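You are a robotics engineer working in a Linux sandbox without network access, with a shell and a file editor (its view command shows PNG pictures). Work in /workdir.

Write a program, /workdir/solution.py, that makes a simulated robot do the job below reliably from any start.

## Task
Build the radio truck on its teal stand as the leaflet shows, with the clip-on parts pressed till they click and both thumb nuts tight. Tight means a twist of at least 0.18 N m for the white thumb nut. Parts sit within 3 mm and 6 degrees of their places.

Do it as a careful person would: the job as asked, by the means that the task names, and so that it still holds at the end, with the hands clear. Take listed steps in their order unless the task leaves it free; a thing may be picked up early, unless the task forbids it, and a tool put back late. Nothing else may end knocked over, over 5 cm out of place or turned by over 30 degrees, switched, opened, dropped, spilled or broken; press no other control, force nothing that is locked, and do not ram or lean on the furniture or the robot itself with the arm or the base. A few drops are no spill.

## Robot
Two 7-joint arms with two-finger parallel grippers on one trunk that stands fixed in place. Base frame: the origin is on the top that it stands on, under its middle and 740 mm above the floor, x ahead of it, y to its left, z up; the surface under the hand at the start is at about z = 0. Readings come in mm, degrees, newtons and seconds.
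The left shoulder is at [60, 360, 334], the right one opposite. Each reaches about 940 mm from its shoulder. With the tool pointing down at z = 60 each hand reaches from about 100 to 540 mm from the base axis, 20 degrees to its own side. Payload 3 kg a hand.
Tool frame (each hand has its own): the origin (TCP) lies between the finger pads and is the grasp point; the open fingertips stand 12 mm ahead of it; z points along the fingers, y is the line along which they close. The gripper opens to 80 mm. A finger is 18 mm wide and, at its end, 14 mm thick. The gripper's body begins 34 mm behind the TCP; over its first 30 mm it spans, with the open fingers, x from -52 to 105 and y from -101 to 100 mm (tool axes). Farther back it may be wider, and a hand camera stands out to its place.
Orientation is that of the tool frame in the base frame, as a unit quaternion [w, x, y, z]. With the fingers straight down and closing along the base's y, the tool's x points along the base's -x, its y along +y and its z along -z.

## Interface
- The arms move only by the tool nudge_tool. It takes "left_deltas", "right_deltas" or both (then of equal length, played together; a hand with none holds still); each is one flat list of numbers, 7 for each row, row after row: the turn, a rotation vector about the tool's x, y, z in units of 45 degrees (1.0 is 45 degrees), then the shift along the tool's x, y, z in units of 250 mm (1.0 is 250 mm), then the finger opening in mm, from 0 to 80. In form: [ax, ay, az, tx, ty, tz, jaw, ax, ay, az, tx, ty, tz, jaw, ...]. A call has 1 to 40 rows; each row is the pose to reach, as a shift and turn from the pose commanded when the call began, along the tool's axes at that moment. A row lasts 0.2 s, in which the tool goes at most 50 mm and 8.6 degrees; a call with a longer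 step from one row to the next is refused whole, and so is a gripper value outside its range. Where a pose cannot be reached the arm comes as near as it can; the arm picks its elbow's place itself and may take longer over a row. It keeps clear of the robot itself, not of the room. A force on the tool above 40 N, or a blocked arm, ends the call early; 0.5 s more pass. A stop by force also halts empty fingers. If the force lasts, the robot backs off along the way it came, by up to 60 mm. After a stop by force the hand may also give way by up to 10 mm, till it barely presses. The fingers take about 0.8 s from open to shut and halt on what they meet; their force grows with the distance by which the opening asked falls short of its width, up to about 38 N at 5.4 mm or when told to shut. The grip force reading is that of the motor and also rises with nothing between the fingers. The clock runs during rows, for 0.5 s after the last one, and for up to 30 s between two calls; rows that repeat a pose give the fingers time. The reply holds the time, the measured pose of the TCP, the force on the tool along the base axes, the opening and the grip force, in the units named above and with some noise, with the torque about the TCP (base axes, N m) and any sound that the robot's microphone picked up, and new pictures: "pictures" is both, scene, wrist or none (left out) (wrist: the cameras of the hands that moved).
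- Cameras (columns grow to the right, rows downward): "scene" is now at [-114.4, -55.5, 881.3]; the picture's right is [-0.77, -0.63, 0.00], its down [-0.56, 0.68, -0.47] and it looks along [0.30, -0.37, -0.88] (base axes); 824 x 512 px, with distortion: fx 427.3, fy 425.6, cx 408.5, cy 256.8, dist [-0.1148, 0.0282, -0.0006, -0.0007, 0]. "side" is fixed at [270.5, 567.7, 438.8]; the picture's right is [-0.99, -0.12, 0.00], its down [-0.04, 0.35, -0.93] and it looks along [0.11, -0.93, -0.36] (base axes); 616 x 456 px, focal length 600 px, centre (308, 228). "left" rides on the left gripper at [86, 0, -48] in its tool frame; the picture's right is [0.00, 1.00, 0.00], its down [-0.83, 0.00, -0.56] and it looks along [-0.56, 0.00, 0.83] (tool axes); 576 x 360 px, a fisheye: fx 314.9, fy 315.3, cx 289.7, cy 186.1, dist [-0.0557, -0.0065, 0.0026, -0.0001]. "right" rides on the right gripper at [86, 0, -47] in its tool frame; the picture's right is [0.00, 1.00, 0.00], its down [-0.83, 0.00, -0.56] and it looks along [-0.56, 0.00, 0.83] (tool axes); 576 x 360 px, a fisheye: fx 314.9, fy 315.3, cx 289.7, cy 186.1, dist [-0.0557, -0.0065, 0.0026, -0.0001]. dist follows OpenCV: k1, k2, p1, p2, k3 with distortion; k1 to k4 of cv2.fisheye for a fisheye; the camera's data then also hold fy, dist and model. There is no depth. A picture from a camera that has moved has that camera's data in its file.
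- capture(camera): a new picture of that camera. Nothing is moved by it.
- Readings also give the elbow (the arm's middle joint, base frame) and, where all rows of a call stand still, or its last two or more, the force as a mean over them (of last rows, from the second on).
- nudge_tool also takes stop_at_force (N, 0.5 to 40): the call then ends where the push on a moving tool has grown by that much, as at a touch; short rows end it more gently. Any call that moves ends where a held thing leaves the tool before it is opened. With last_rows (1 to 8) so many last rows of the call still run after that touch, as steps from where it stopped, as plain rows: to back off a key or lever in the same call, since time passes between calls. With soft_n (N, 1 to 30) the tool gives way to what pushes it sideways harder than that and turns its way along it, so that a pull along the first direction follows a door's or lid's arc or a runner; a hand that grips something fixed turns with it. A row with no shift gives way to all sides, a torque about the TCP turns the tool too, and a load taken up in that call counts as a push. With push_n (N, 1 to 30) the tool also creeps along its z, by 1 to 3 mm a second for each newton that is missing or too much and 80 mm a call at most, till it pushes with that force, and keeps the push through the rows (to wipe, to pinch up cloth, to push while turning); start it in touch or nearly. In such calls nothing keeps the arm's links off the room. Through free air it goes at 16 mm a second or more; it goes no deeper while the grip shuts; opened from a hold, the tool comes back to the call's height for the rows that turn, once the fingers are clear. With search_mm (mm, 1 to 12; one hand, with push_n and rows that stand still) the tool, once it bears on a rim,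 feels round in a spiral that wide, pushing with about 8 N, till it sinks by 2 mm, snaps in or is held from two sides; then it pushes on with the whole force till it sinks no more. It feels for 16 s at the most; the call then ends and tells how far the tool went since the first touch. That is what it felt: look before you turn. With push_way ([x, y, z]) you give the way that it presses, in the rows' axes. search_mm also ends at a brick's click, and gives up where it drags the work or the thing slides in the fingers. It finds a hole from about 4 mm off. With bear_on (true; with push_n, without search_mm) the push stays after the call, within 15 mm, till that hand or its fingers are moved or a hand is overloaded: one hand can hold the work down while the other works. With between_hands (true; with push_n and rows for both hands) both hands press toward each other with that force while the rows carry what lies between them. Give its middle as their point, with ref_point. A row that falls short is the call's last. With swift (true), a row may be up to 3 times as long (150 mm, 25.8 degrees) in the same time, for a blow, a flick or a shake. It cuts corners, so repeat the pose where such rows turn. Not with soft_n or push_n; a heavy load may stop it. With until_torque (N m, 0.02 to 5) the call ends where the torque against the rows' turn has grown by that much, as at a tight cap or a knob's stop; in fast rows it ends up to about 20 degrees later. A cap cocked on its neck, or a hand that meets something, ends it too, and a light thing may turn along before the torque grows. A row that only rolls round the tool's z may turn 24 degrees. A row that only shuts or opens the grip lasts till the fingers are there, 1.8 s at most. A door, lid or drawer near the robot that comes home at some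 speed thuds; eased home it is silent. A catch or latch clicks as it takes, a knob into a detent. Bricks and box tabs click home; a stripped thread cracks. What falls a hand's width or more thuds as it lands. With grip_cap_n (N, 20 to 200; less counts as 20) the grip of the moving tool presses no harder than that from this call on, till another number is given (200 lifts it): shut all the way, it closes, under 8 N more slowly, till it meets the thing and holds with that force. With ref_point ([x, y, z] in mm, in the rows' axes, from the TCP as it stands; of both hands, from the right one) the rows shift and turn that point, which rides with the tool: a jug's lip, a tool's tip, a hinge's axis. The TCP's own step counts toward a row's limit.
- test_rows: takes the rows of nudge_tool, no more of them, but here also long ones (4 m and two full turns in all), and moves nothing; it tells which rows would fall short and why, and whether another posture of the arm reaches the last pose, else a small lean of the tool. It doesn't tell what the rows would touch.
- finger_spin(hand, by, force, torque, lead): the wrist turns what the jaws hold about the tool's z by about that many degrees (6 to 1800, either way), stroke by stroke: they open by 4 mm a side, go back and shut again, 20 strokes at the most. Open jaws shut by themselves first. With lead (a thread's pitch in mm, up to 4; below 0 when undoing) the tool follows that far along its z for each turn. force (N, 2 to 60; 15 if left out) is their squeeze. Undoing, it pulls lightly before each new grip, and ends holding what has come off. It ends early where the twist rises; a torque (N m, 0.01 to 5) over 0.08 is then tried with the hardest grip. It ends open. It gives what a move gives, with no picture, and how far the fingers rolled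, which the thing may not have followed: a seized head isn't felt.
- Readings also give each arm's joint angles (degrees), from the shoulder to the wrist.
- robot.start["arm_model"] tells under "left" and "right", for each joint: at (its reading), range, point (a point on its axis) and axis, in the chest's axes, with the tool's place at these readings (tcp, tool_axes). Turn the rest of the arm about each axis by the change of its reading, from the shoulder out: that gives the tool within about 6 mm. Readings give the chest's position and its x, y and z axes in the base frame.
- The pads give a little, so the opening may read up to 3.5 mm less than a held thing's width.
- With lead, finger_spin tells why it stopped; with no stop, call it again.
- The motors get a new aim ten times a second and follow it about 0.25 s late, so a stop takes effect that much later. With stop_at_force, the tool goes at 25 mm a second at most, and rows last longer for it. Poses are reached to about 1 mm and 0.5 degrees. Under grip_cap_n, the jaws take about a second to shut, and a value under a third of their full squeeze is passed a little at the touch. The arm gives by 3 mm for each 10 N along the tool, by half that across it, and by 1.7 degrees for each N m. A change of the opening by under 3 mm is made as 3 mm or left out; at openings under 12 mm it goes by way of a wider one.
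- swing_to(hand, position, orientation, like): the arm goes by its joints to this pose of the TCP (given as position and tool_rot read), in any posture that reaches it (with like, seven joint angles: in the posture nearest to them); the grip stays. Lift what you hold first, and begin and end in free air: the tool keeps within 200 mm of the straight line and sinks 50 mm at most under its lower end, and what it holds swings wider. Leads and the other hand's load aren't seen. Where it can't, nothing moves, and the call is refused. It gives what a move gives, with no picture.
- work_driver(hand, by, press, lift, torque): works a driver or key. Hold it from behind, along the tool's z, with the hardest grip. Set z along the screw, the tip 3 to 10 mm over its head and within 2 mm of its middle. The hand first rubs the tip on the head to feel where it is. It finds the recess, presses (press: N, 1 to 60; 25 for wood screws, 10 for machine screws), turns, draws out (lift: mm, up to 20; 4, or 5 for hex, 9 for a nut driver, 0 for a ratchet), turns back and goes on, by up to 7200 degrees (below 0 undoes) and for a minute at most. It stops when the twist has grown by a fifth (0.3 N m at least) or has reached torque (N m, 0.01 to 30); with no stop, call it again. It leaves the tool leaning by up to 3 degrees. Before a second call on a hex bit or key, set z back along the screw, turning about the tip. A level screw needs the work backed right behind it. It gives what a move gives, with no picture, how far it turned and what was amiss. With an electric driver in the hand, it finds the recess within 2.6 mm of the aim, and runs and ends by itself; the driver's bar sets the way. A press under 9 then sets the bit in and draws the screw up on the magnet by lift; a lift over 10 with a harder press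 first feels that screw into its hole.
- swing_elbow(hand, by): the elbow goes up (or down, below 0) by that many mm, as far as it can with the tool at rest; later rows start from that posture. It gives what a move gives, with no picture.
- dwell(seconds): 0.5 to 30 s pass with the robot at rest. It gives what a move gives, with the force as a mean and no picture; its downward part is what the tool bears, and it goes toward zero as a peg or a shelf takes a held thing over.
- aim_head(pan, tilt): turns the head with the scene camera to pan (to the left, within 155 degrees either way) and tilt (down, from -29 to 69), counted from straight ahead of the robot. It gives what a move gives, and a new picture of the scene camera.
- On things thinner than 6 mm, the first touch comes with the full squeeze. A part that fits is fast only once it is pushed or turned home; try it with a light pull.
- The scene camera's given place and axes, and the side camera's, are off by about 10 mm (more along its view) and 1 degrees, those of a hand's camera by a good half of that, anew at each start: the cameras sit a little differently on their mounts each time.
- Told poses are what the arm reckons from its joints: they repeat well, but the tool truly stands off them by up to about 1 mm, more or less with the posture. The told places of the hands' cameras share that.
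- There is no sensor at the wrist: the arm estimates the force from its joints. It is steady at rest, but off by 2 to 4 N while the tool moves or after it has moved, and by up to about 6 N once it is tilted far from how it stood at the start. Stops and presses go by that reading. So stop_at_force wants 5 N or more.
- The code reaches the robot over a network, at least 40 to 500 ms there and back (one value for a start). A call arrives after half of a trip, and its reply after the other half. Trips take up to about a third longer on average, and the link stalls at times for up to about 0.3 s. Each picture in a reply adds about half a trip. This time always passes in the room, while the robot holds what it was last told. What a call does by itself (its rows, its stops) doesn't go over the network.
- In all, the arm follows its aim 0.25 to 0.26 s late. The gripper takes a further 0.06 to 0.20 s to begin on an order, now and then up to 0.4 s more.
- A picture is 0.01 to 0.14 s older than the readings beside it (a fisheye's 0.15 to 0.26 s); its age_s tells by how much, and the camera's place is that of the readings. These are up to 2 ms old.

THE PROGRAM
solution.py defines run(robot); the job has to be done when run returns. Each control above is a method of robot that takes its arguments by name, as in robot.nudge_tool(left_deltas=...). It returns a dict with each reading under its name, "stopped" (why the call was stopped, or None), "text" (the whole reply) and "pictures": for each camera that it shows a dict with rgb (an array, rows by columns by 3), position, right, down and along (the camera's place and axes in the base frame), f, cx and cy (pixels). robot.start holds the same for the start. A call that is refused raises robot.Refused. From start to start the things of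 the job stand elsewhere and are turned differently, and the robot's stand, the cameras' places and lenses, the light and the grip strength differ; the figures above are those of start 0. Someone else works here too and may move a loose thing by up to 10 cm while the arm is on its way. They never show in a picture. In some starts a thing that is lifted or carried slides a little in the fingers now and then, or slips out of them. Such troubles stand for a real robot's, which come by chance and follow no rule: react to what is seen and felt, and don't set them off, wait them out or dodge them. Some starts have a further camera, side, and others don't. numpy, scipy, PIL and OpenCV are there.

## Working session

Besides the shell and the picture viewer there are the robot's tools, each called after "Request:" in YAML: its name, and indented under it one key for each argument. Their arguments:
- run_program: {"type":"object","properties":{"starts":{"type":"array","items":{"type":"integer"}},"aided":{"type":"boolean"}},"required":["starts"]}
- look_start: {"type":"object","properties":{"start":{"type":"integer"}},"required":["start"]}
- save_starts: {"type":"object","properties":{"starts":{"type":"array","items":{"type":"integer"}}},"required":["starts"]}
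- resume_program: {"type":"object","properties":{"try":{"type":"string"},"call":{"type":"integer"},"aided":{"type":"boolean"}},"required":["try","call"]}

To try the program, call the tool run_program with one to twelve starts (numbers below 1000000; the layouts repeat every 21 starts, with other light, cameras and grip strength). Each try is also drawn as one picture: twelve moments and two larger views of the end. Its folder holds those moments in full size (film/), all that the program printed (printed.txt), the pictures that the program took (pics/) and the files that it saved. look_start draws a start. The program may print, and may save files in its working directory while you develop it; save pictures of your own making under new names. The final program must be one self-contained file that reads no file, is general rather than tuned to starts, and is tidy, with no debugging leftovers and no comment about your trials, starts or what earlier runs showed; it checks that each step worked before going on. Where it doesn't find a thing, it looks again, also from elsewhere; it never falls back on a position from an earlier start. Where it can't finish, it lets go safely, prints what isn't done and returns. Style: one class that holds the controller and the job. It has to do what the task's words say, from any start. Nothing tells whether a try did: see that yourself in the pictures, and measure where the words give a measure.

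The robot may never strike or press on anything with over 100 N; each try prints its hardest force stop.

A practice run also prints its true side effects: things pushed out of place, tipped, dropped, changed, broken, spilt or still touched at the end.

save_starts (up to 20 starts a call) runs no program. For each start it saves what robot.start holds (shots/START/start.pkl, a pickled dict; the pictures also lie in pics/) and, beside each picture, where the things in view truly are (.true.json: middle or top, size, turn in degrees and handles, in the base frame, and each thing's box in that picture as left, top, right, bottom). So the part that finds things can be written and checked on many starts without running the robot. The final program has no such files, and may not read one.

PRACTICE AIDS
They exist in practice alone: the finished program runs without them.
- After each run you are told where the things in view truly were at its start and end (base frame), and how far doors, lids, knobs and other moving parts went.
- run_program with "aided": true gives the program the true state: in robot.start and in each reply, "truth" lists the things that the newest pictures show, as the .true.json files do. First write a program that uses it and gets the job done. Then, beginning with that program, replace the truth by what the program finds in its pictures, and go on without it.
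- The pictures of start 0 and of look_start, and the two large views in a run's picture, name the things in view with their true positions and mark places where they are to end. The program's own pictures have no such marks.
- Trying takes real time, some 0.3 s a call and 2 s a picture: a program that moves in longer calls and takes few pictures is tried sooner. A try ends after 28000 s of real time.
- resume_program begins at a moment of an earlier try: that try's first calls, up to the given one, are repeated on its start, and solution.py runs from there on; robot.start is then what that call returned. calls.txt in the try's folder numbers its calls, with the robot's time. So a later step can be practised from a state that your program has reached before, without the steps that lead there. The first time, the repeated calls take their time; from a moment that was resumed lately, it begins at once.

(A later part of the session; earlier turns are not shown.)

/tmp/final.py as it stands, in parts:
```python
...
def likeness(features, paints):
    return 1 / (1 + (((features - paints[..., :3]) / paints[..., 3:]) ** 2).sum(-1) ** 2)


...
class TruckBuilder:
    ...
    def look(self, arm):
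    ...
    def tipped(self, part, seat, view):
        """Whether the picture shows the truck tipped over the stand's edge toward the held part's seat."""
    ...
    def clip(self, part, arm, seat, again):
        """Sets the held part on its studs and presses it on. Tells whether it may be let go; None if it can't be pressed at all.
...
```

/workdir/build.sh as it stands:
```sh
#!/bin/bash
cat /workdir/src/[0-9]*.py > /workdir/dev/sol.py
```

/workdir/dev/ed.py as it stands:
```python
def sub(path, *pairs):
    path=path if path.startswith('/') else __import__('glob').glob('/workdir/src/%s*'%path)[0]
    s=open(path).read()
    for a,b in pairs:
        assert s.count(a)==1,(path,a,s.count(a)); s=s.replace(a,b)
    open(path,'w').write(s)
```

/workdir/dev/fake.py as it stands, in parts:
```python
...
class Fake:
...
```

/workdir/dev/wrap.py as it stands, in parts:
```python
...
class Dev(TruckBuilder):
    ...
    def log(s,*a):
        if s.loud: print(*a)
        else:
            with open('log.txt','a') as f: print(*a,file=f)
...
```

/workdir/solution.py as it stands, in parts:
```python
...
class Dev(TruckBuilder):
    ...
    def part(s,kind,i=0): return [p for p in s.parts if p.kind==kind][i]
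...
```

View /workdir/m1.png

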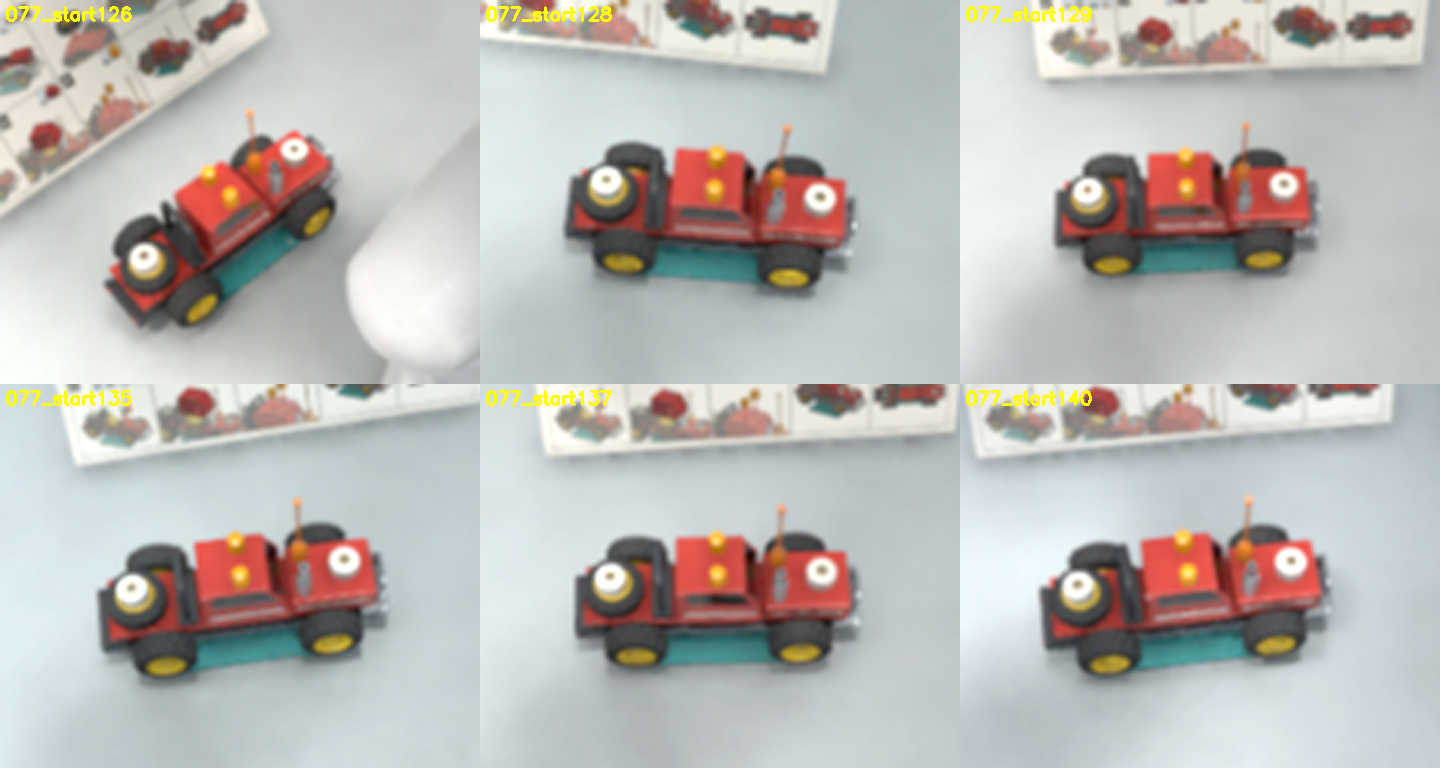

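```bash
cd /workdir/dev; cat > st_bb.py <<'EOF'
import glob,re,sys,collections
kind=sys.argv[1]; out=collections.defaultdict(list)
for f in sorted(glob.glob('/workdir/runs/06[4-9]*/log.txt')+glob.glob('/workdir/runs/07*/log.txt')):
    cur=None
    for l in open(f):
        m=re.match(r'\d+ == ([a-z ]+) (left|right) (\S+) \[([^\]]*)\].* \[(\d+) (\d+)\]',l)
        if m or ' -- ' in l:
            if cur and cur['n']: out[cur['key']].append('%s:%s'%(cur['run'],cur['res'] or '?')+str(cur['n']))
            cur=None
        if m and m[1]==kind:
            h=list(map(int,m[4].split())); cur=dict(key=(int(m[6]),h[0],h[2],int(m[5])),n=0,res='',run=f.split('/')[-2][1:3]+'_'+f.split('start')[-1][:-8])
        if cur:
            if ' pecks ' in l: cur['n']+=1
            if 'snap' in l: cur['res']='ok'
            if 'put back' in l: cur['res']='BACK'
for k in sorted(out): print(k,' '.join(out[k]))
EOF
../py st_bb.py "bull bar" | cut -c1-260; echo; ../py st_bb.py "roll bar" | cut -c1-400
```

```text
(0, 13, 26, 0) 70_60:ok1
(15, 8, 15, 15) 73_117:ok1
(15, 14, 26, 16) 75_144:ok1
(16, 8, 15, 16) 77_140:ok1
(16, 13, 16, 15) 77_128:ok1
(32, 11, 17, 32) 64_0:ok1
(32, 20, 26, 57) 67_45:ok1
(40, 13, 10, 49) 72_108:ok1 77_137:ok1
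(40, 14, 12, 49) 66_33:ok1 73_112:ok1 75_138:ok1 75_141:ok1
(40, 19, 29, 49) 76_127:ok1 77_129:BACK3
(48, 10, 13, 41) 64_3:ok1
(48, 13, 10, 41) 66_29:ok1 67_56:ok1 70_77:BACK3 71_79:ok1 72_113:ok1 72_119:BACK3 75_121:ok1 77_140:BACK3
(56, 16, 6, 33) 76_127:BACK3
(56, 16, 11, 33) 64_10:ok1 64_2:ok1 66_32:ok1 67_42:ok1 67_54:ok1 70_58:ok1 70_59:ok1 70_73:ok1 70_77:ok1 71_80:ok1 71_94:ok1 72_105:ok1 72_107:ok1 72_110:ok1 72_119:ok1 73_117:BACK3 75_130:ok1 76_122:ok1 76_136:ok1 77_126:ok1 77_128:BACK3
(56, 16, 30, 33) 77_129:BACK3
(56, 16, 30, 34) 77_129:ok1
(64, 12, 13, 25) 66_27:ok1 67_48:ok1 70_57:ok1 76_132:BACK3
(64, 14, 9, 25) 66_34:ok2 66_35:ok1 71_61:ok1 71_76:ok1 71_79:BACK3 73_114:ok1 73_116:ok1 75_133:ok1 76_139:ok1 77_135:ok1
(64, 16, 5, 25) 71_43:ok1
(64, 16, 10, 25) 73_111:ok1 76_124:ok1

(48, -10, 33, 48) 64_2:?2 66_29:ok1 66_32:ok1 66_34:ok1 66_35:ok1 67_45:ok1 67_48:ok1 67_54:ok1 67_56:?2 70_57:ok1 70_59:ok1 71_43:ok1 71_61:ok1 71_76:ok1 71_80:ok1 72_107:?1 72_119:ok1 73_111:ok1 73_112:?1 73_114:ok1 73_116:ok1 75_133:ok1 75_138:ok1 76_122:ok1 76_124:ok1 76_127:ok1 77_137:ok1
(48, 10, 33, 48) 64_0:ok2 66_33:ok1 67_42:ok1 70_58:ok1 70_60:ok1 70_77:ok1 71_79:?1 71_94:ok1 72_108:?1 72_110:ok1 72_113:ok1 75_121:ok1 75_130:ok1 75_141:ok1 75_144:ok1 76_136:ok1 76_139:ok1 77_126:ok1 77_128:ok1 77_129:ok1 77_135:ok1 77_140:ok1
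(64, -11, 38, 32) 72_105:?1
```

```bash
cd /workdir/dev; cat multi.py | head -30; for r in 077_start128 077_start129 077_start140 076_start127 073_start117 072_start119 071_start79 070_start77 077_start126 077_start135; do echo $r; awk '/== bull bar/{c++} c==1' ../runs/$r/log.txt | awk '/ -- body/{exit} 1' | grep "place\|shut\|carrier\|pecks\|SLID" | head -7 | cut -c1-150; done
```

```text
"multi.py RUN:n:kind[:r] ... -> m1.png (overlay tiles)"
import sys,subprocess,cv2,numpy as np
from wrap import *
from sv import sheet
SH={}; V={}; ims=[]; S=int(__import__('os').environ.get('S',330)); cols=int(__import__('os').environ.get('C',5))
for a in sys.argv[1:]:
    run,ns,kind,*rest=a.split(':'); r=int(rest[0]) if rest else 80; vs=V.get(run) or V.setdefault(run,views_of(run))
    for n in map(int,ns.split(',')):
        v=dress(min(vs,key=lambda v:abs(v.n-n))); im=np.clip(255*(v.rgb[...,::-1]/np.percentile(v.rgb,99))**0.75,0,255).astype(np.uint8)
        th=[(SH.get(k) or SH.setdefault(k,make_shape(SOLIDS[k])),T,st,k) for k,T,st in v.things]
        c=np.array([288,180.]); z=S/2/r
        m=sorted([(st!='held',norm(T[:3,3]-v.tool[:3,3]),i) for i,(s,T,st,k) in enumerate(th) if k==kind.replace('_',' ')])
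        if m: s,T=th[m[0][2]][:2]; c=project(v,apply(T,s.middle))
        M=np.array([[z,0,0],[0,z,0.]]); M[:,2]=z*(r-c); im=cv2.warpAffine(im,M,(S,S),flags=cv2.INTER_CUBIC if z>1 else cv2.INTER_AREA)
        for s,T,st,k in th if len(rest)<2 else []:
            if norm(T[:3,3]-v.tool[:3,3])>330: continue
            pts=seen_edges(v,s,T,[(a,b) for a,b,_,_ in th if b is not T and norm(b[:3,3]-T[:3,3])<150],250)[0]
            for p in project(v,pts)@M[:,:2].T+M[:,2]: cv2.circle(im,(int(round(p[0])),int(round(p[1]))),int(z>1.5),(0,255,0) if st=='held' else (255,0,255),-1)
        cv2.putText(im,run.split('start')[-1]+':'+str(v.n),(3,14),0,0.5,(0,255,255),1); ims.append(im)
sheet(ims,min(cols,len(ims)),'/workdir/m1.png')
077_start128
464 place bull bar 0.63 [-0.3 0.1 2.6 -0.2 0.1 0.0] 1
466 shut 57.20 57.20 35.00 [-0.0 -0.2 -0.4 -0.0 -0.1 -0.3]
472 carrier [-0.3 -0.2 -0.4 -0.0 -0.2 -0.1] 0.47 271
474 carrier [-0.3 -0.3 -0.2 0.0 -0.3 -0.0] 0.51 481
476 carrier [-0.6 -0.3 -0.5 0.1 -0.3 -0.0] 0.54 664
497 pecks [4.1 4.0 3.9 3.8 3.8 3.9 3.9 4.8 4.9 6.0 5.7 5.9 5.4 4.6 4.4] at [1.3 2.5 0.0]
507 carrier [-0.6 -0.3 -0.5 0.1 -0.3 -0.0] 0.57 853
077_start129
477 place bull bar 0.72 [0.0 -0.1 0.0 0.3 0.0 -0.0] 6
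479 place bull bar 1.10 [-0.1 0.6 -0.1 0.1 0.0 -0.0] 7
481 shut 37.20 39.20 35.20 [-0.4 0.2 0.0 -0.4 0.1 -0.0]
487 carrier [0.2 -0.2 0.2 -0.1 0.3 0.1] 0.28 251
489 carrier [0.2 -0.1 0.1 0.0 0.3 0.2] 0.25 391
491 carrier [0.1 0.1 0.0 0.0 0.3 0.0] 0.26 455
518 pecks [4.0 3.8 4.0 4.0 4.0 3.6 3.5 3.5 3.5 3.8 3.9 3.4 3.3 3.6 3.5 3.8 3.8 3.5 3.1 3.3 3.5] at [0.3 0.4 0.1]
077_start140
432 place bull bar 0.66 [-0.1 -0.5 1.5 1.0 0.1 -0.0] 1
434 place bull bar 0.55 [-0.0 -1.4 1.1 -3.9 0.1 -0.0] 2
436 shut 57.40 57.20 29.00 [0.4 -0.3 -0.4 0.3 -0.0 -0.1]
441 carrier [-0.1 -0.1 -0.1 0.0 0.2 0.1] 0.24 226
443 carrier [0.1 -0.1 -0.1 0.1 0.4 -0.0] 0.27 384
445 carrier [0.0 -0.1 -0.2 0.1 0.4 -0.0] 0.27 488
456 pecks [3.1 3.2 4.1 3.4 2.0] at [0.1 0.1 0.3]
076_start127
545 place bull bar 0.51 [0.1 -1.4 3.7 3.1 0.1 -0.2] 1
547 shut 57.20 57.20 39.90 [0.0 0.7 -0.4 0.1 -0.1 -0.1]
553 carrier [-0.0 -0.3 0.1 0.0 -0.2 0.1] 0.44 257
555 carrier [-0.3 -0.6 -0.3 0.0 -0.1 -0.1] 0.47 454
557 carrier [-0.6 -0.6 -0.3 0.1 -0.2 -0.0] 0.49 614
565 pecks [5.03 2.93] at [0.8 1.8 -0.0]
575 carrier [-0.5 -0.6 -0.3 0.1 -0.2 0.0] 0.50 785
073_start117
552 place bull bar 0.66 [-0.5 3.5 4.2 0.7 0.1 0.1] 1
554 shut 57.30 57.20 39.30 [0.1 0.3 0.5 0.1 -0.0 0.2]
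560 carrier [-0.2 -0.3 -0.5 -0.0 -0.2 -0.2] 0.43 254
562 carrier [-0.5 -0.3 -0.4 0.0 -0.4 -0.2] 0.45 454
564 carrier [-0.2 -0.4 -0.2 0.0 -0.4 -0.2] 0.47 632
574 pecks [4.2 4.4 5.1 2.7] at [0.7 -0.6 -0.0]
584 SLID [-0.8 -0.6 9.0]
072_start119
422 place bull bar 0.72 [-0.0 -0.5 3.3 0.4 0.1 0.0] 1
424 place bull bar 0.61 [0.1 -5.0 0.7 -0.3 -0.0 -0.0] 2
426 shut 57.40 57.20 32.80 [0.3 0.1 0.1 0.1 0.2 0.0]
431 carrier [-0.3 -0.3 0.2 0.0 0.2 0.1] 0.25 228
433 carrier [-0.4 -0.4 0.2 0.0 0.3 0.1] 0.30 392
435 carrier [-0.4 -0.4 0.2 0.0 0.3 0.1] 0.28 438
445 pecks [3.9 4.3 4.8 2.8] at [0.5 -0.9 0.1]
071_start79
584 place bull bar 0.60 [0.1 1.1 -0.1 0.5 -0.0 0.0] 1
586 place bull bar 0.78 [-0.3 -1.2 3.3 -2.7 -0.0 0.1] 2
588 shut 57.60 57.20 27.80 [-0.2 0.2 -0.2 0.0 -0.2 0.1]
594 carrier [-0.0 -0.1 -0.1 -0.0 -0.4 -0.3] 0.40 242
596 carrier [-0.4 -0.1 0.0 -0.0 -0.4 -0.3] 0.43 480
598 carrier [-0.5 -0.0 0.1 0.0 -0.5 -0.2] 0.44 680
623 pecks [3.1 3.2 3.5 3.0 3.1 3.1 3.1 3.5 4.0 4.3 4.1 3.7 3.3 3.6 3.8 4.2 4.3 4.0 1.7] at [1.9 -1.3 0.0]
070_start77
413 place bull bar 0.65 [0.0 -0.7 4.4 0.2 0.2 -0.0] 1
415 place bull bar 0.57 [0.1 2.4 0.3 0.1 0.1 -0.0] 2
417 shut 57.30 57.20 33.40 [0.2 0.2 -0.1 0.1 -0.1 0.1]
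422 carrier [0.4 0.6 0.1 0.0 0.1 0.2] 0.27 233
424 carrier [0.3 0.6 0.1 0.0 0.2 0.2] 0.33 390
426 carrier [0.2 0.6 0.1 0.0 0.2 0.1] 0.34 435
445 pecks [3.9 3.7 4.1 3.7 3.8 3.9 3.7 3.1 5.7 4.8 5.2 5.0 2.1] at [1.1 -1.5 -0.1]
077_start126
808 place bull bar 0.69 [-0.2 -1.4 1.6 -1.2 -0.2 0.1] 1
810 shut 57.30 57.20 30.40 [-0.4 -0.0 0.1 0.1 0.1 0.1]
816 carrier [0.8 -0.3 0.0 -0.0 -0.2 -0.0] 0.44 260
818 carrier [0.6 -0.3 -0.2 0.0 -0.2 -0.1] 0.47 482
820 carrier [0.5 -0.4 -0.3 -0.0 -0.2 -0.1] 0.51 677
828 pecks [2.56 2.06] at [0.6 2.1 0.3]
077_start135
476 place bull bar 0.95 [-0.9 0.2 1.3 -0.6 0.3 0.0] 1
478 shut 57.40 57.20 38.20 [-0.1 0.3 0.3 -0.1 0.1 0.1]
484 carrier [0.7 -0.1 0.2 -0.1 -0.2 0.6] 0.45 245
486 carrier [0.5 0.1 -0.2 -0.0 -0.1 0.4] 0.46 473
488 carrier [0.4 0.2 -0.4 -0.0 -0.0 0.3] 0.47 671
495 pecks [1.10] at [-0.2 0.4 0.0]
```

```bash
cd /workdir/dev; S=330 C=6 ../py multi.py 077_start128:464,467,476:bull_bar:120 077_start129:479,482,491:bull_bar:120 077_start140:434,437,445:bull_bar:120 076_start127:545,548,557:bull_bar:120 073_start117:552,555,564:bull_bar:120 072_start119:424,427,435:bull_bar:120 077_start126:808,811,820:bull_bar:120 077_start135:476,479,488:bull_bar:120 2>&1 | tail -2
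```

```text
(no output)
```

View /workdir/m1.png

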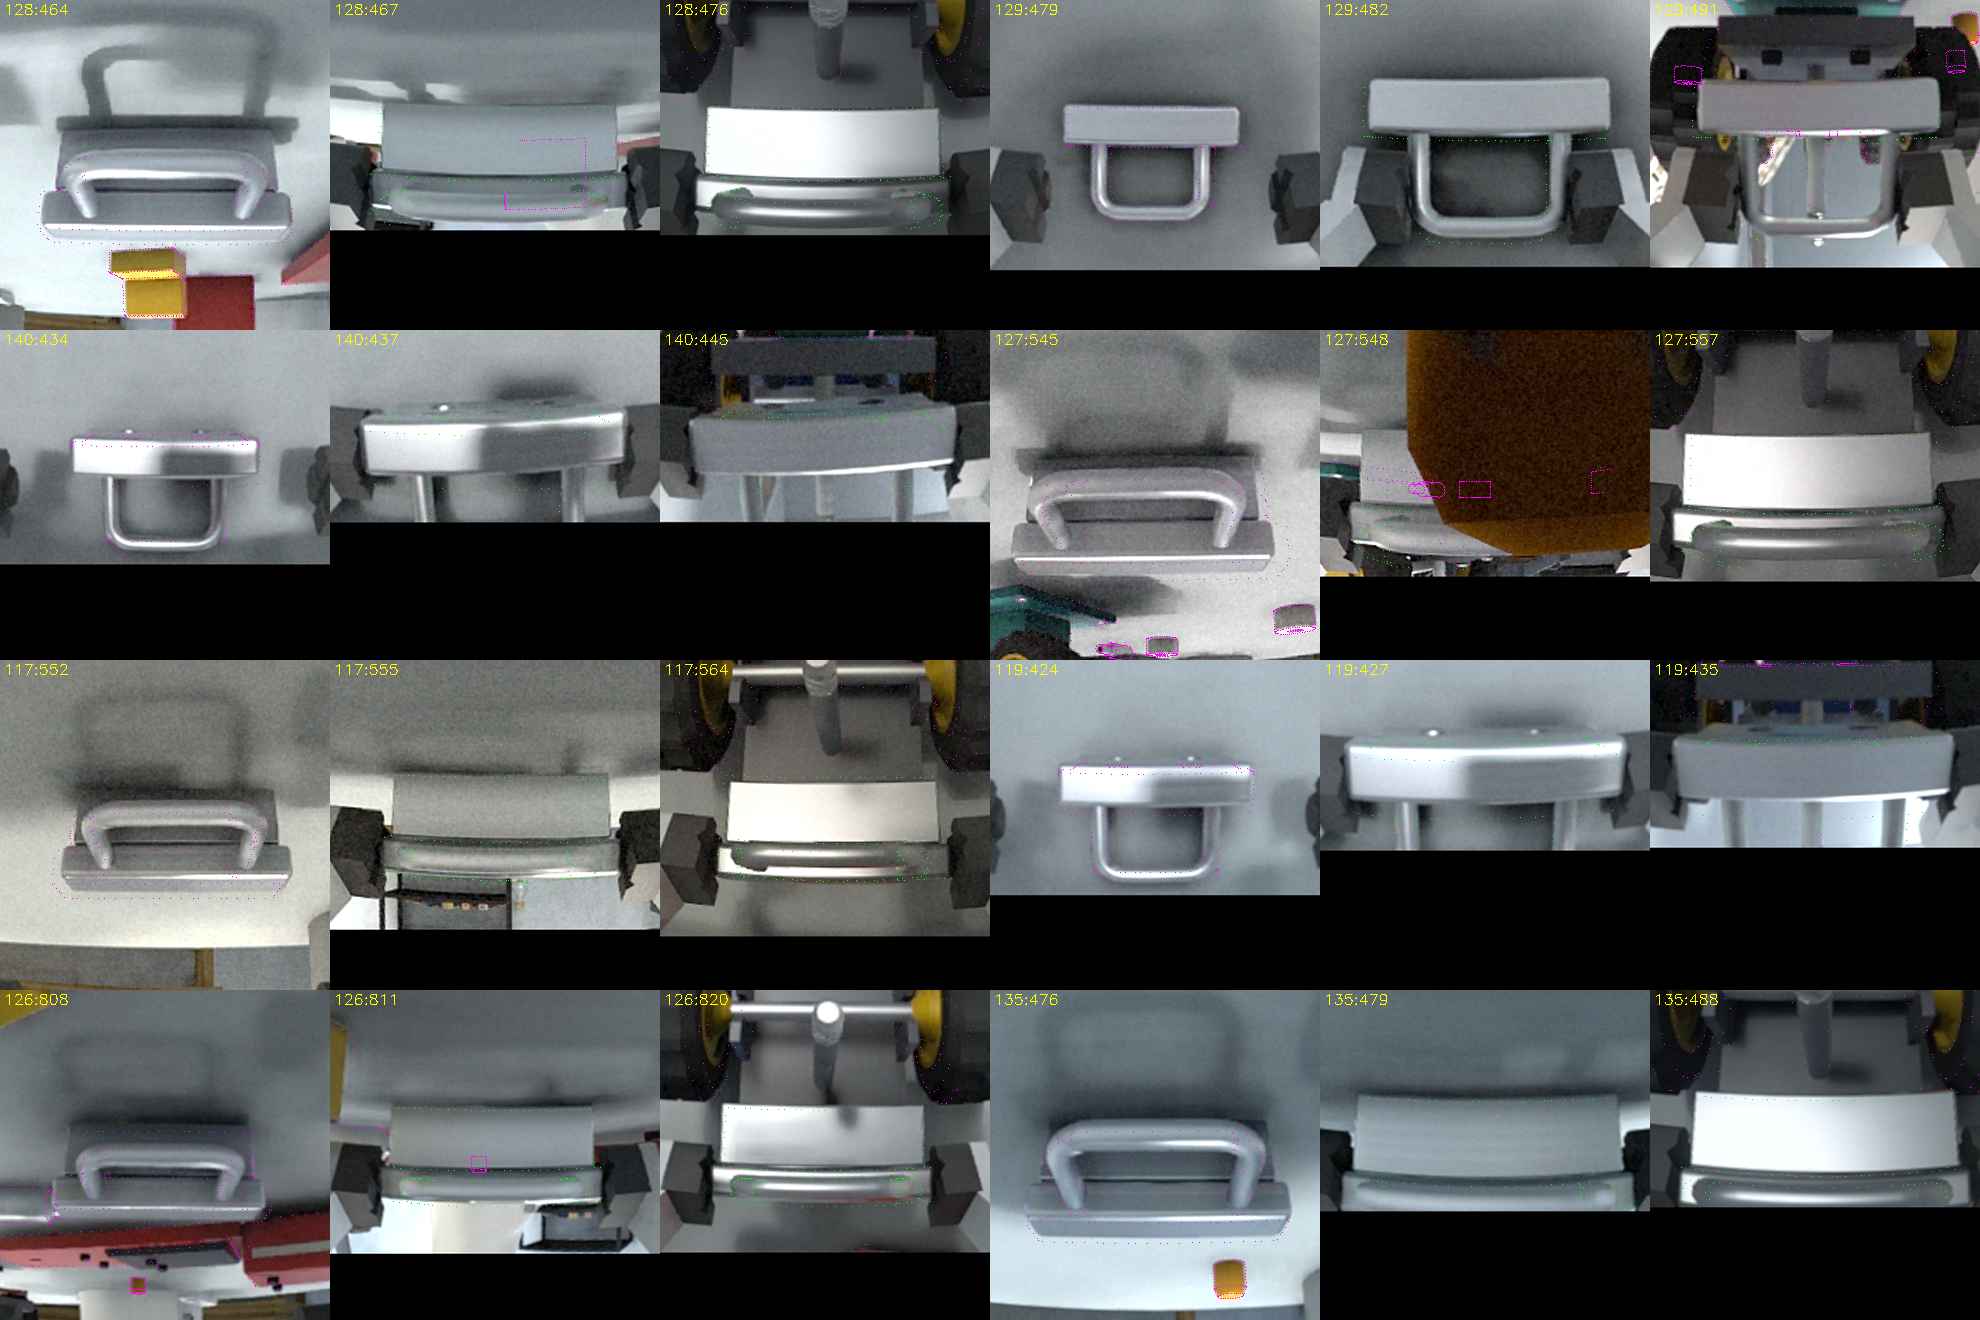

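```bash
cd /workdir; cat final.py; ./build.sh; ./py final.py /tmp/final.py; grep -n "note\|pass$\|traceback\|__import__\|open(" /tmp/final.py | head; sed -n 1,40p /tmp/final.py; grep -n "def assign" -A12 /tmp/final.py; awk 'length>140' /tmp/final.py
```

```text
"builds solution.py from src without the notes"
import ast,glob,sys
s=''.join(open(f).read() for f in sorted(glob.glob('/workdir/src/[0-9]*.py'))); lines=s.split('\n'); drop=set()
isnote=lambda n:isinstance(n,ast.Expr) and isinstance(n.value,ast.Call) and getattr(n.value.func,'attr','')=='note'
for n in ast.walk(ast.parse(s)):
    if isnote(n) or isinstance(n,ast.If) and not n.orelse and all(map(isnote,n.body)): drop|=set(range(n.lineno-1,n.end_lineno))
out='\n'.join(l for i,l in enumerate(lines) if i not in drop); ast.parse(out); assert 'self.note' not in out and 'self.force' not in out
open(sys.argv[1] if len(sys.argv)>1 else '/workdir/solution.py','w').write(out); print(out.count('\n'),'lines')
2738 lines
"""Builds the radio truck on its stand. Lengths are in mm, angles in degrees, forces in N."""
from functools import lru_cache
from itertools import islice, product
from types import SimpleNamespace as Record

import cv2
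import numpy as np
from numpy.linalg import inv, norm
from scipy.optimize import least_squares
from scipy.sparse.csgraph import dijkstra
from scipy.spatial import ConvexHull, cKDTree
from scipy.spatial.distance import cdist
from scipy.spatial.transform import Rotation


# ---------------------------------------------------------------- frames and solids

def shift(x=0.0, y=0.0, z=0.0):
    frame = np.eye(4)
    frame[:3, 3] = x, y, z
    return frame


def twist(vector):
    """The frame for a shift and a rotation vector."""
    frame = shift(*vector[:3])
    frame[:3, :3] = cv2.Rodrigues(np.radians(np.array(vector[3:6], float)))[0]
    return frame


def untwist(frame):
    return np.r_[frame[:3, 3], Rotation.from_matrix(frame[:3, :3]).as_rotvec(degrees=True)]


def turn(axis, angle):
    return twist([0, 0, 0] + [angle * (name == axis) for name in "xyz"])


def moved(frame, step):
    """The frame after a shift and a turn about its own origin, both along the base axes."""
1835:    def assign(self, chart, views, border, tumbled, earlier=()):
1836-        """Gives the lost parts the places at which the chart shows them."""
1837-        kinds, allowed = [part.kind for part in self.parts if part.state == "lost"], self.open_table(chart, border)
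1838-        for kind, frame in find_parts(chart, views, self.kit, kinds, self.things(), allowed, tumbled,
1839-                                      lambda kind, frame: self.doubt(kind, frame, earlier)):
1840-            part = next(part for part in self.parts if part.kind == kind and part.state == "lost")
1841-            part.frame, part.state = frame, "loose"
1842-            part.views = best_views(views, apply(frame, part.shape.middle), 5)
1843-        self.sort_axles()
1844-
1845-    def sort_axles(self):
1846-        """Swaps the axles' places if the gear is seen on the one taken for the plain one."""
1847-        geared, plain = axles = [part for part in self.parts if part.kind in AXLES]
            marks += zip(shape.paints[shown], likeness(inside, paints) * np.clip(np.maximum(contrast, norm(inside, axis=1) / 0.4 - 1), 0, 1))
                if caught < (2.6 if level < 3 and part.kind != "battery" else 1.5) and not (level > 3 and self.tipped(part, seat, self.look(arm))):
```

```bash
cd /workdir; cat src/50_robot.py
```

```text
# ---------------------------------------------------------------- the controller and the job

PARK = np.array([0.0, -15, 0, 60, 0, 90, 0])
FLOOR = 90
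EFFORT = np.array([1, 1, 0.8, 0.7, 0.4, 0.4, 0.25])


class TruckBuilder:
    def __init__(self, robot):
        self.robot, self.state, self.sounds = robot, dict(robot.start), []
        self.dice = np.random.default_rng(0)
        self.kit = make_kit()
        self.mounts, self.screens = make_hull(mount_solids() + barred_solids(100)), make_hull(mount_solids())
        self.holds = {kind: make_holds(kind, self.kit[kind]) for kind in PINCHES}
        self.parts, self.stand, self.failures, self.missed, self.phantoms = [], None, [], [], []
        self.first_views, self.first_places, self.suspect = [], [], None
        self.set_room(-500, [(480, -1500, 1500)], 2000)
        self.arms = [self.make_arm(name) for name in ("left", "right")]

    def make_arm(self, name):
        chain = make_chain(self.robot.start, name)
        arm = Record(name=name, chain=chain, balls=arm_balls(chain), jaw=80.0, correction=np.eye(4), load=None,
                     top=0, slant=np.zeros(2), offset=np.zeros(3), calibrated=False)
        arm.aim = self.tool(arm)
        arm.camera = inv(arm.aim) @ make_view(self.robot.start["pictures"][name], np.eye(4)).told
        return arm

    # ------------------------------------------------------------ single calls

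    def call(self, control, **arguments):
        """Works a control. Raises InterruptedError if a held part has left the fingers."""
        try:
            reply = getattr(self.robot, control)(**arguments)
        except self.robot.Refused:
            reply = {"stopped": "refused", "text": ""}
        self.state.update(reply)
        self.sounds += [line for line in reply["text"].splitlines() if line.startswith("heard")]
        for arm in self.arms:
            if arm.load and "left the tool" in (reply["stopped"] or ""):
                self.state.update(self.robot.nudge_tool(pictures="none", **{arm.name + "_deltas": [0] * 14}))
            if arm.load and self.state[arm.name + "_gripper_width"] < 2:
                part, arm.load, arm.aim = arm.load, None, self.tool(arm)
                part.frame, part.state = arm.aim @ inv(part.grip), "lost"
                raise InterruptedError(f"The {part.kind} slipped out of the fingers.")
        return reply

    def clicks(self):
        """How many clips have been heard to take, less those heard to come off again."""
        return sum(sound.count("snap") + sound.count("click") - sound.count("pop") for sound in self.sounds)

    def tool(self, arm):
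        frame = shift(*self.state[arm.name + "_position"])
        frame[:3, :3] = Rotation.from_quat(np.roll(self.state[arm.name + "_tool_rot"], -1)).as_matrix()
        return frame

    def joints(self, arm):
        return np.array(self.state[arm.name + "_joint angles"], float)

    def other(self, arm):
        return self.arms[arm is self.arms[0]]

    def play(self, ways, pictures="none", **options):
        """Plays a list of tool frames for each (arm, frames) pair, all in one call."""
        for arm, frames in ways:
            steps = [untwist(inv(arm.aim) @ frame) for frame in frames]
            options[arm.name + "_deltas"] = [float(v) for step in steps for v in (*step[3:] / 45, *step[:3] / 250, arm.jaw)]
        reply = self.call("nudge_tool", pictures=pictures, **options)
        for arm, frames in ways:
            arm.aim = self.tool(arm) if reply["stopped"] or "short by" in reply["text"] else frames[-1]
        return reply

    def glide(self, arm, goal, pace=40, rest=0, **options):
        """Moves the tool straight to the goal through free air, by at most pace a row. Tells whether it got there."""
        for _ in range(4):
            distance, angle = apart(arm.aim, goal)
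            count = int(max(distance / pace, angle / 7.5)) + 1
            frames = list(between(arm.aim, goal, np.arange(1, count + 1) / count)) + [goal] * rest
            self.play([(arm, frames[:40])], **options)
            if count <= 40 or arm.aim is not frames[39]:
                break
        return self.arrived(arm, goal)

    def arrived(self, arm, goal):
        """Whether the tool stands at the goal. If it is farther from its aim than the arm gives, it has lost that aim."""
        if max(np.divide(apart(self.tool(arm), arm.aim), (12, 5))) > 1:
            arm.aim = self.tool(arm)
        return max(np.divide(apart(self.tool(arm), goal), (3, 2))) < 1

    def set_jaw(self, arm, opening):
        arm.jaw = float(np.clip(opening, 0, 80))
        self.play([(arm, [arm.aim] * 2)])
        return self.state[arm.name + "_gripper_width"]

    def look(self, arm):
        picture = self.play([(arm, [arm.aim] * 2)], pictures="wrist")["pictures"][arm.name]
        view = make_view(picture, arm.correction)
        view.tool, view.opening, view.offset = self.tool(arm), self.state[arm.name + "_gripper_width"], arm.offset
        view.blockers = [(self.screens, np.eye(4))]
        for each in self.arms:
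            solids = hand_solids(self.state[each.name + "_gripper_width"])
            hand = make_hull(solids[:5] if each is arm else solids)
            hand.planes[:, 3] -= 1.5
            view.blockers.append((hand, self.tool(each)))
        return view

    # ------------------------------------------------------------ travel

    def things(self, *without):
        """The (shape, frame) pairs of the stand and of the parts that lie about or are fitted."""
        return [(part.shape, part.frame) for part in self.parts + [self.stand]
                if part and part.state in ("loose", "fitted") and not any(part is each for each in without)]

    def truck(self):
        """The (shape, frame) pairs of the fitted parts."""
        return [(part.shape, part.frame) for part in self.parts if part.state == "fitted"]

    def gauge(self, arm, load=None, low=False, neighbour=None):
        """A function that gives, for postures, the arm's room to the surroundings and to the robot itself.

        load is a (shape, frame in the tool) pair. With low, the hand may come near the table and the parts."""
        balls, other = arm.balls, self.other(arm)
        if load:
            centres, radii = cover(apply(arm.chain.tool @ load[1], load[0].skin))
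            balls = Record(link=np.r_[balls.link, np.full(len(radii), 7)], centre=np.vstack([balls.centre, centres]),
                           radius=np.r_[balls.radius, radii])
        fixed = ball_centres(other.chain, other.balls, self.joints(other) if neighbour is None else neighbour)[0]
        outer, inner, far = balls.link >= 2, balls.link <= 2, balls.link >= 5
        high = outer & ((balls.link < 6) | (balls.radius > 45)) if low else outer
        tree = cKDTree(np.vstack([apply(frame, shape.skin[::5]) for shape, frame in self.things()] + [[0, 0, -1000]]))

        def measure(joints):
            centres = ball_centres(arm.chain, balls, joints)
            flat, size = centres.reshape(-1, 3), centres.shape[:2]
            room = np.minimum(depths(self.easel, flat).min(1), flat[:, 1] - self.wall).reshape(size) - balls.radius
            parts = tree.query(centres[:, high], distance_upper_bound=90)[0]
            ground = np.minimum(parts - 8, centres[:, high, 2] - (20 if low else FLOOR)) - balls.radius[high]
            body = np.minimum((cdist(flat, fixed) - other.balls.radius - 10).min(1).reshape(size),
                              depths(self.mounts, flat).min(1).reshape(size) + np.where(high, 0, 30))
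            own = norm(centres[:, far, None] - centres[:, None, inner], axis=3) - balls.radius[inner]
            return (np.minimum(room[:, high].min(1), ground.min(1)),
                    np.minimum((body - balls.radius)[:, outer].min(1), (own.min(2) - balls.radius[far]).min(1)))

        return measure

    def route(self, arm, goal, measure):
        """Postures that lead from the present one to the goal along clear straight lines, or None."""
        start, limits = self.joints(arm), arm.chain.limits
        ends = np.array([start, goal])
        slack, wanted = np.minimum(*measure(ends)) - 3, 18 if arm.load else 10

        def clear(one, other):
            shares = np.linspace(0, 1, int(abs((other - one) * EFFORT).max() / 2) + 3)[:, None]
            line = one + shares * (other - one)
            away = abs((line[:, None] - ends) * EFFORT).max(2)
            return (np.minimum(*measure(line)) > np.minimum((slack + 0.6 * away).min(1), wanted)).all()

        if clear(start, goal):
            return [goal]
        shares = self.dice.dirichlet([0.5, 0.5, 0.25], 240)
        spread = self.dice.normal(size=(240, 7)) * self.dice.uniform(2, 22, (240, 1)) / np.sqrt(EFFORT)
        nodes = np.clip(shares @ [start, goal, PARK] + spread, limits[:, 0] + 8, limits[:, 1] - 8)
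        nodes = np.vstack([ends, nodes[np.minimum(*measure(nodes)) > wanted + 10]])
        costs, checked = cdist(nodes * EFFORT, nodes * EFFORT) + 8, set()
        costs[0, 1] = 0
        for _ in range(400):
            before = dijkstra(costs, indices=0, return_predecessors=True)[1]
            if before[1] < 0:
                break
            path = [1]
            while path[0]:
                path.insert(0, before[path[0]])
            for leg in zip(path, path[1:]):
                if leg not in checked and not clear(*nodes[list(leg)]):
                    costs[leg] = 0
                    break
                checked.add(leg)
            else:
                return list(nodes[path[1:]])
        return None

    def hop(self, arm, posture, roomy):
        """Goes to a near posture: by the joints where there is room, else by rows along the same way."""
        start, goal = self.joints(arm), tool_of(arm.chain, posture)[0]
        orientation = np.roll(Rotation.from_matrix(goal[:3, :3]).as_quat(), 1).tolist()
        if roomy:
            reply = self.call("swing_to", hand=arm.name, position=goal[:3, 3].tolist(), orientation=orientation, like=posture.tolist())
            if reply["stopped"] != "refused":
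                arm.aim = self.tool(arm) if reply["stopped"] else goal
                return self.arrived(arm, goal)
        frames = tool_of(arm.chain, start + np.linspace(0, 1, 300)[:, None] * (posture - start))
        frames[0] = arm.aim
        sizes = np.cumsum([max(np.divide(apart(*pair), (30, 6))) for pair in zip(frames, frames[1:])])
        chosen = list(frames[1:][np.diff(sizes.astype(int), prepend=0) > 0]) + [goal]
        for first in range(0, len(chosen), 20):
            self.play([(arm, chosen[first:first + 20])])
            if arm.aim is not chosen[first:first + 20][-1]:
                break
        return self.arrived(arm, goal)

    def retreat(self, arm):
        """Lifts the hand back to the height from which it came down."""
        for most, pace in ((13, 6), (400, 40)):
            climb = min(most, arm.top - arm.aim[2, 3])
            if climb > 2:
                self.glide(arm, shift(*climb * arm.slant, climb) @ arm.aim, pace)

    def travel(self, arm, posture):
        """Takes the arm, with what it holds, to the posture clear of everything. Tells whether it got there."""
        self.retreat(arm)
        arm.top, arm.slant = 0, np.zeros(2)
        measure = self.gauge(arm, arm.load and (arm.load.shape, inv(arm.load.grip)))
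        for _ in range(3):
            way = self.route(arm, posture, measure)
            if way is None:
                return False
            stops = []
            for one, other in zip([self.joints(arm)] + way, way):
                count = int(abs((other - one) * EFFORT).max() / 48) + 1
                stops += [one + (other - one) * (index + 1) / count for index in range(count)]
            for stop in stops:
                line = np.linspace(self.joints(arm), stop, 8)
                if not self.hop(arm, stop, measure(line)[1].min() > 35) or abs(self.joints(arm) - stop).max() > 25:
                    break
            else:
                return True
        return apart(self.tool(arm), tool_of(arm.chain, posture)[0])[0] < 3

    def hover(self, arm, way):
        """Brings the arm, with the other one out of its way, to where a planned way down begins."""
        self.park(self.other(arm))
        return self.hover_beside(arm, way)

    def hover_beside(self, arm, way):
        if not self.travel(arm, way.hover):
            return self.shun(arm, way)
        arm.top, arm.slant = arm.aim[2, 3], way.slant
        return True

    def shun(self, arm, way):
        """Notes that a way down has failed, so that later plans prefer another."""
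        self.failures.append((arm, way.goal))
        return False

    def park(self, arm):
        return abs(self.joints(arm) - PARK).max() < 5 or self.travel(arm, PARK)

    def postures(self, arm, goals, measure, styles=STYLES):
        """For each goal and style a posture, and what it costs (inf if it does not reach the goal freely)."""
        goals = np.reshape(goals, (-1, 4, 4))
        seeds = seed_postures(arm.chain, goals, styles)
        joints, miss = solve(arm.chain, np.repeat(goals, len(styles), 0), seeds, seeds, margin=5)
        room, robot = measure(joints)
        edge = np.minimum(joints - arm.chain.limits[:, 0], arm.chain.limits[:, 1] - joints).min(1)
        costs = (abs(joints[:, 2]) / 100 + (joints[:, 4] / 220) ** 2 + np.maximum(0, 1 - edge / 15) + np.maximum(0, 1 - room / 30)
                 + 1.5 * np.maximum(0, 1 - robot / 60))
        costs = np.where((miss < 0.5) & (room > 8) & (robot > 12), costs, np.inf)
        return joints.reshape(len(goals), -1, 7), costs.reshape(len(goals), -1)

    def best_postures(self, arm, goals, styles):
        joints, costs = self.postures(arm, goals, self.gauge(arm), styles)
        return joints[np.arange(len(joints)), costs.argmin(1)], costs.min(1)

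    # ------------------------------------------------------------ looking round

    def viewpoint(self, arm, target, distance, yaw, tilt):
        """The tool frame at which the hand's camera looks at the target."""
        frame = turn("z", yaw) @ DOWN @ turn("y", tilt)
        return shift(*(target - apply(frame @ arm.camera, [0, 0, distance]))) @ frame

    def find_stand(self):
        """Places the stand roughly by the head's camera, and the wall and the leaflet by the stand."""
        picture = self.state["pictures"]["scene"]
        for pan in (0, -40, 40, -20, None):
            blob = teal_blob(picture["rgb"])
            if len(blob) > 400:
                way, eye = head_ray(picture, blob.mean(0)), np.array(picture["position"])
                place = eye + way * (15 - eye[2]) / way[2]
                self.set_stand(shift(*place[:2]) @ turn("z", -90))
                return True
            if pan is not None:
                for arm in self.arms:
                    self.park(arm)
                self.call("aim_head", pan=pan, tilt=60)
                picture = self.state["pictures"]["scene"]
        return False

    def set_stand(self, frame):
        self.stand = Record(kind="stand", shape=self.kit["stand"], frame=frame, state="fitted")
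        self.set_room(min(frame[1, 3] - 490, -505), [(frame[0, 3] + 170, -1500, 1500)], frame[1, 3] + 365)

    def set_room(self, wall, feet, border):
        """Sets the y of the wall, the feet of the leaflets and the y from which on the table belongs to other work."""
        backdrop = backdrop_solids(feet, (self.stand.frame[0, 3] if self.stand else 275) + 425)
        self.wall, self.border, self.easel = wall, border, make_hull(backdrop)
        sides = [box(-900, 1500, wall - 900, wall, 0, 390, ""), box(150, 1500, border, border + 900, 0, 30, "")]
        self.fixtures = make_hull(mount_solids() + barred_solids(104) + backdrop + sides)

    def circle(self, arm, target, distance, count):
        """Postures from which the hand's camera sees the target from different sides; the other arm makes way."""
        self.park(self.other(arm))
        goals = np.array([self.viewpoint(arm, target, distance, yaw, tilt) @ shift(y=self.dice.choice(BOTH) * distance / 4)
                          for yaw in range(0, 360, 30) for tilt in (-5, 12, 30)])
        joints, costs = self.best_postures(arm, goals, STYLES[:3])
        chosen = []
        while len(chosen) < count and np.isfinite(costs).any():
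            novelty = [min([apart(goal, goals[i])[1] for i in chosen] + [120]) for goal in goals]
            chosen.append(np.argmin(costs - np.array(novelty) / 25))
            costs[chosen[-1]] = np.inf
        return sorted(joints[chosen], key=lambda posture: posture[6])

    def by_reach(self, point):
        """The arms, the one that gets to the point more easily first."""
        return sorted(self.arms, key=lambda arm: strain(norm(point[:2] - arm.chain.points[0, :2])))

    def look_closely(self, part):
        """Pictures of the part from near by and from several sides."""
        target, views = apply(part.frame, part.shape.middle), []
        for distance in (max(175, 235 - target[2]), 270):
            for arm in self.by_reach(target):
                for posture in self.circle(arm, target, distance, 4) if len(views) < 3 else ():
                    arm.jaw = 80.0
                    if self.travel(arm, posture):
                        views.append(self.look(arm))
        return views

    def calibrate(self, arm):
        """Finds how the hand's camera sits, and where the stand is, from pictures of the stand taken from all round."""
        views, shape = [], self.stand.shape
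        for distance in (235, 275, 315):
            for posture in self.circle(arm, self.stand.frame[:3, 3] + [0, 0, 15], distance, 6):
                self.set_jaw(arm, (80, 50, 20)[len(views) % 3])
                if self.travel(arm, posture):
                    views += [view for view in [self.look(arm)] if len(teal_blob(view.rgb)) > 1500]
            if len(views) >= 4:
                arm.correction, frame = find_mount(views, shape)
                self.note("mount", arm.name, untwist(arm.correction), frame[:3, 3], support(views, shape, frame))
                if support(views, shape, frame)[0] > 0.3:
                    self.other(arm).offset = (self.stand.frame - frame)[:3, 3] * [1, 1, 0] * self.other(arm).calibrated
                    self.set_stand(frame)
                    arm.calibrated = True
                    return views
        return []

    def survey(self, arm, cells, wanted, distance):
        """Takes the pictures that best give each cell of the table its wanted number of views, and counts them off."""
        low, high = cells.min(0), cells.max(0)
        targets = [np.r_[self.dice.uniform(low[:2], high[:2]), 0] for _ in range(70)]
        goals = np.array([self.viewpoint(arm, target, distance, yaw + self.dice.uniform(-30, 30), self.dice.uniform(8, 36))
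                          for target in targets for yaw in (0, 90, 180, 270)])
        self.park(self.other(arm))
        joints, costs = self.best_postures(arm, goals, STYLES[:1])
        goals, joints = goals[costs < 1.2], joints[costs < 1.2]
        view, shares = make_view(self.robot.start["pictures"][arm.name], np.eye(4)), []
        for goal in goals:
            view.frame = goal @ arm.camera
            eye, pixels = view.frame[:3, 3], project(view, cells)
            shown = in_picture(view, pixels, 25) & (pixels[:, 1] < 290) & ~hidden(self.screens, np.eye(4), cells, eye)
            shares.append(shown * np.clip(4.2 - 3 * norm(cells - eye, axis=1) / distance, 0, 1))
        shares, chosen, views = np.reshape(shares, (len(goals), len(cells))), [], []
        while len(goals) and len(chosen) < 14:
            gains = np.minimum(shares, np.maximum(wanted, 0)).sum(1)
            if gains.max() < max(1, 0.012 * len(cells)):
                break
            chosen.append(gains.argmax())
            wanted -= shares[chosen[-1]]
            shares[norm((goals @ arm.camera - goals[chosen[-1]] @ arm.camera)[:, :3, 3], axis=1) < 0.22 * distance] = 0
        while chosen:
            index = min(chosen, key=lambda i: norm((joints[i] - self.joints(arm)) * EFFORT))
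            chosen.remove(index)
            if self.travel(arm, joints[index]):
                views.append(self.look(arm))
        return views

    def table_cells(self, low, high):
        cells = np.mgrid[low[0]:high[0]:30, low[1]:high[1]:30, 5:6].reshape(3, -1).T.astype(float)
        free = (depths(self.screens, cells).min(1) > 15) & (depths(self.easel, cells).min(1) > -90)
        return cells[free & (cells[:, 0] > -20) & (cells[:, 1] > self.wall - 70)]

    def look_round(self):
        """Calibrates both hands' cameras and takes pictures of the whole work area."""
        views = []
        for arm in self.arms:
            views += self.calibrate(arm)
            x, y = self.stand.frame[:2, 3]
            if arm is self.arms[0]:
                cells = self.table_cells((-10, y - 560), (x + 300, y + 430))
                wanted = np.full(len(cells), 2.6)
                near = norm(cells[:, :2] - arm.chain.points[0, :2], axis=1) < 820
                share = wanted * near
                views += self.survey(arm, cells, share, 340)
                wanted = share + wanted * ~near
            else:
                views += self.survey(arm, cells, wanted, 340)
        return views
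```

```bash
cd /workdir/dev; cat > e78.py <<'EOF'
from ed import sub
sub('35_',('''            marks += zip(shape.paints[shown], likeness(inside, paints) * np.clip(np.maximum(contrast, norm(inside, axis=1) / 0.4 - 1), 0, 1))
''','''            distinct = np.clip(np.maximum(contrast, norm(inside, axis=1) / 0.4 - 1), 0, 1)
            marks += zip(shape.paints[shown], likeness(inside, paints) * distinct)
'''))
sub('75_',('''                if caught < (2.6 if level < 3 and part.kind != "battery" else 1.5) and not (level > 3 and self.tipped(part, seat, self.look(arm))):
''','''                allowed = 2.6 if level < 3 and part.kind != "battery" else 1.5
                if caught < allowed and not (level > 3 and self.tipped(part, seat, self.look(arm))):
'''))
EOF
../py e78.py; cd ..; grep -h "self.note(" src/*.py | grep "self\.look\|glide\|self.play\|dice"; ./build.sh; ./py final.py; cp solution.py final_078.py; ./py dev/lint.py solution.py | head -5; ./py -c "
import importlib.util,sys
sys.path.insert(0,'dev')
import solution
from fake import Fake
b=solution.TruckBuilder(Fake(0)); print('init ok')" 2>&1 | tail -1 | cut -c1-200
```

```text
2740 lines
class TruckBuilder
unused method __init__
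unused fn run
unused var plan_drag {'fine'}
unread fields []
init ok
```

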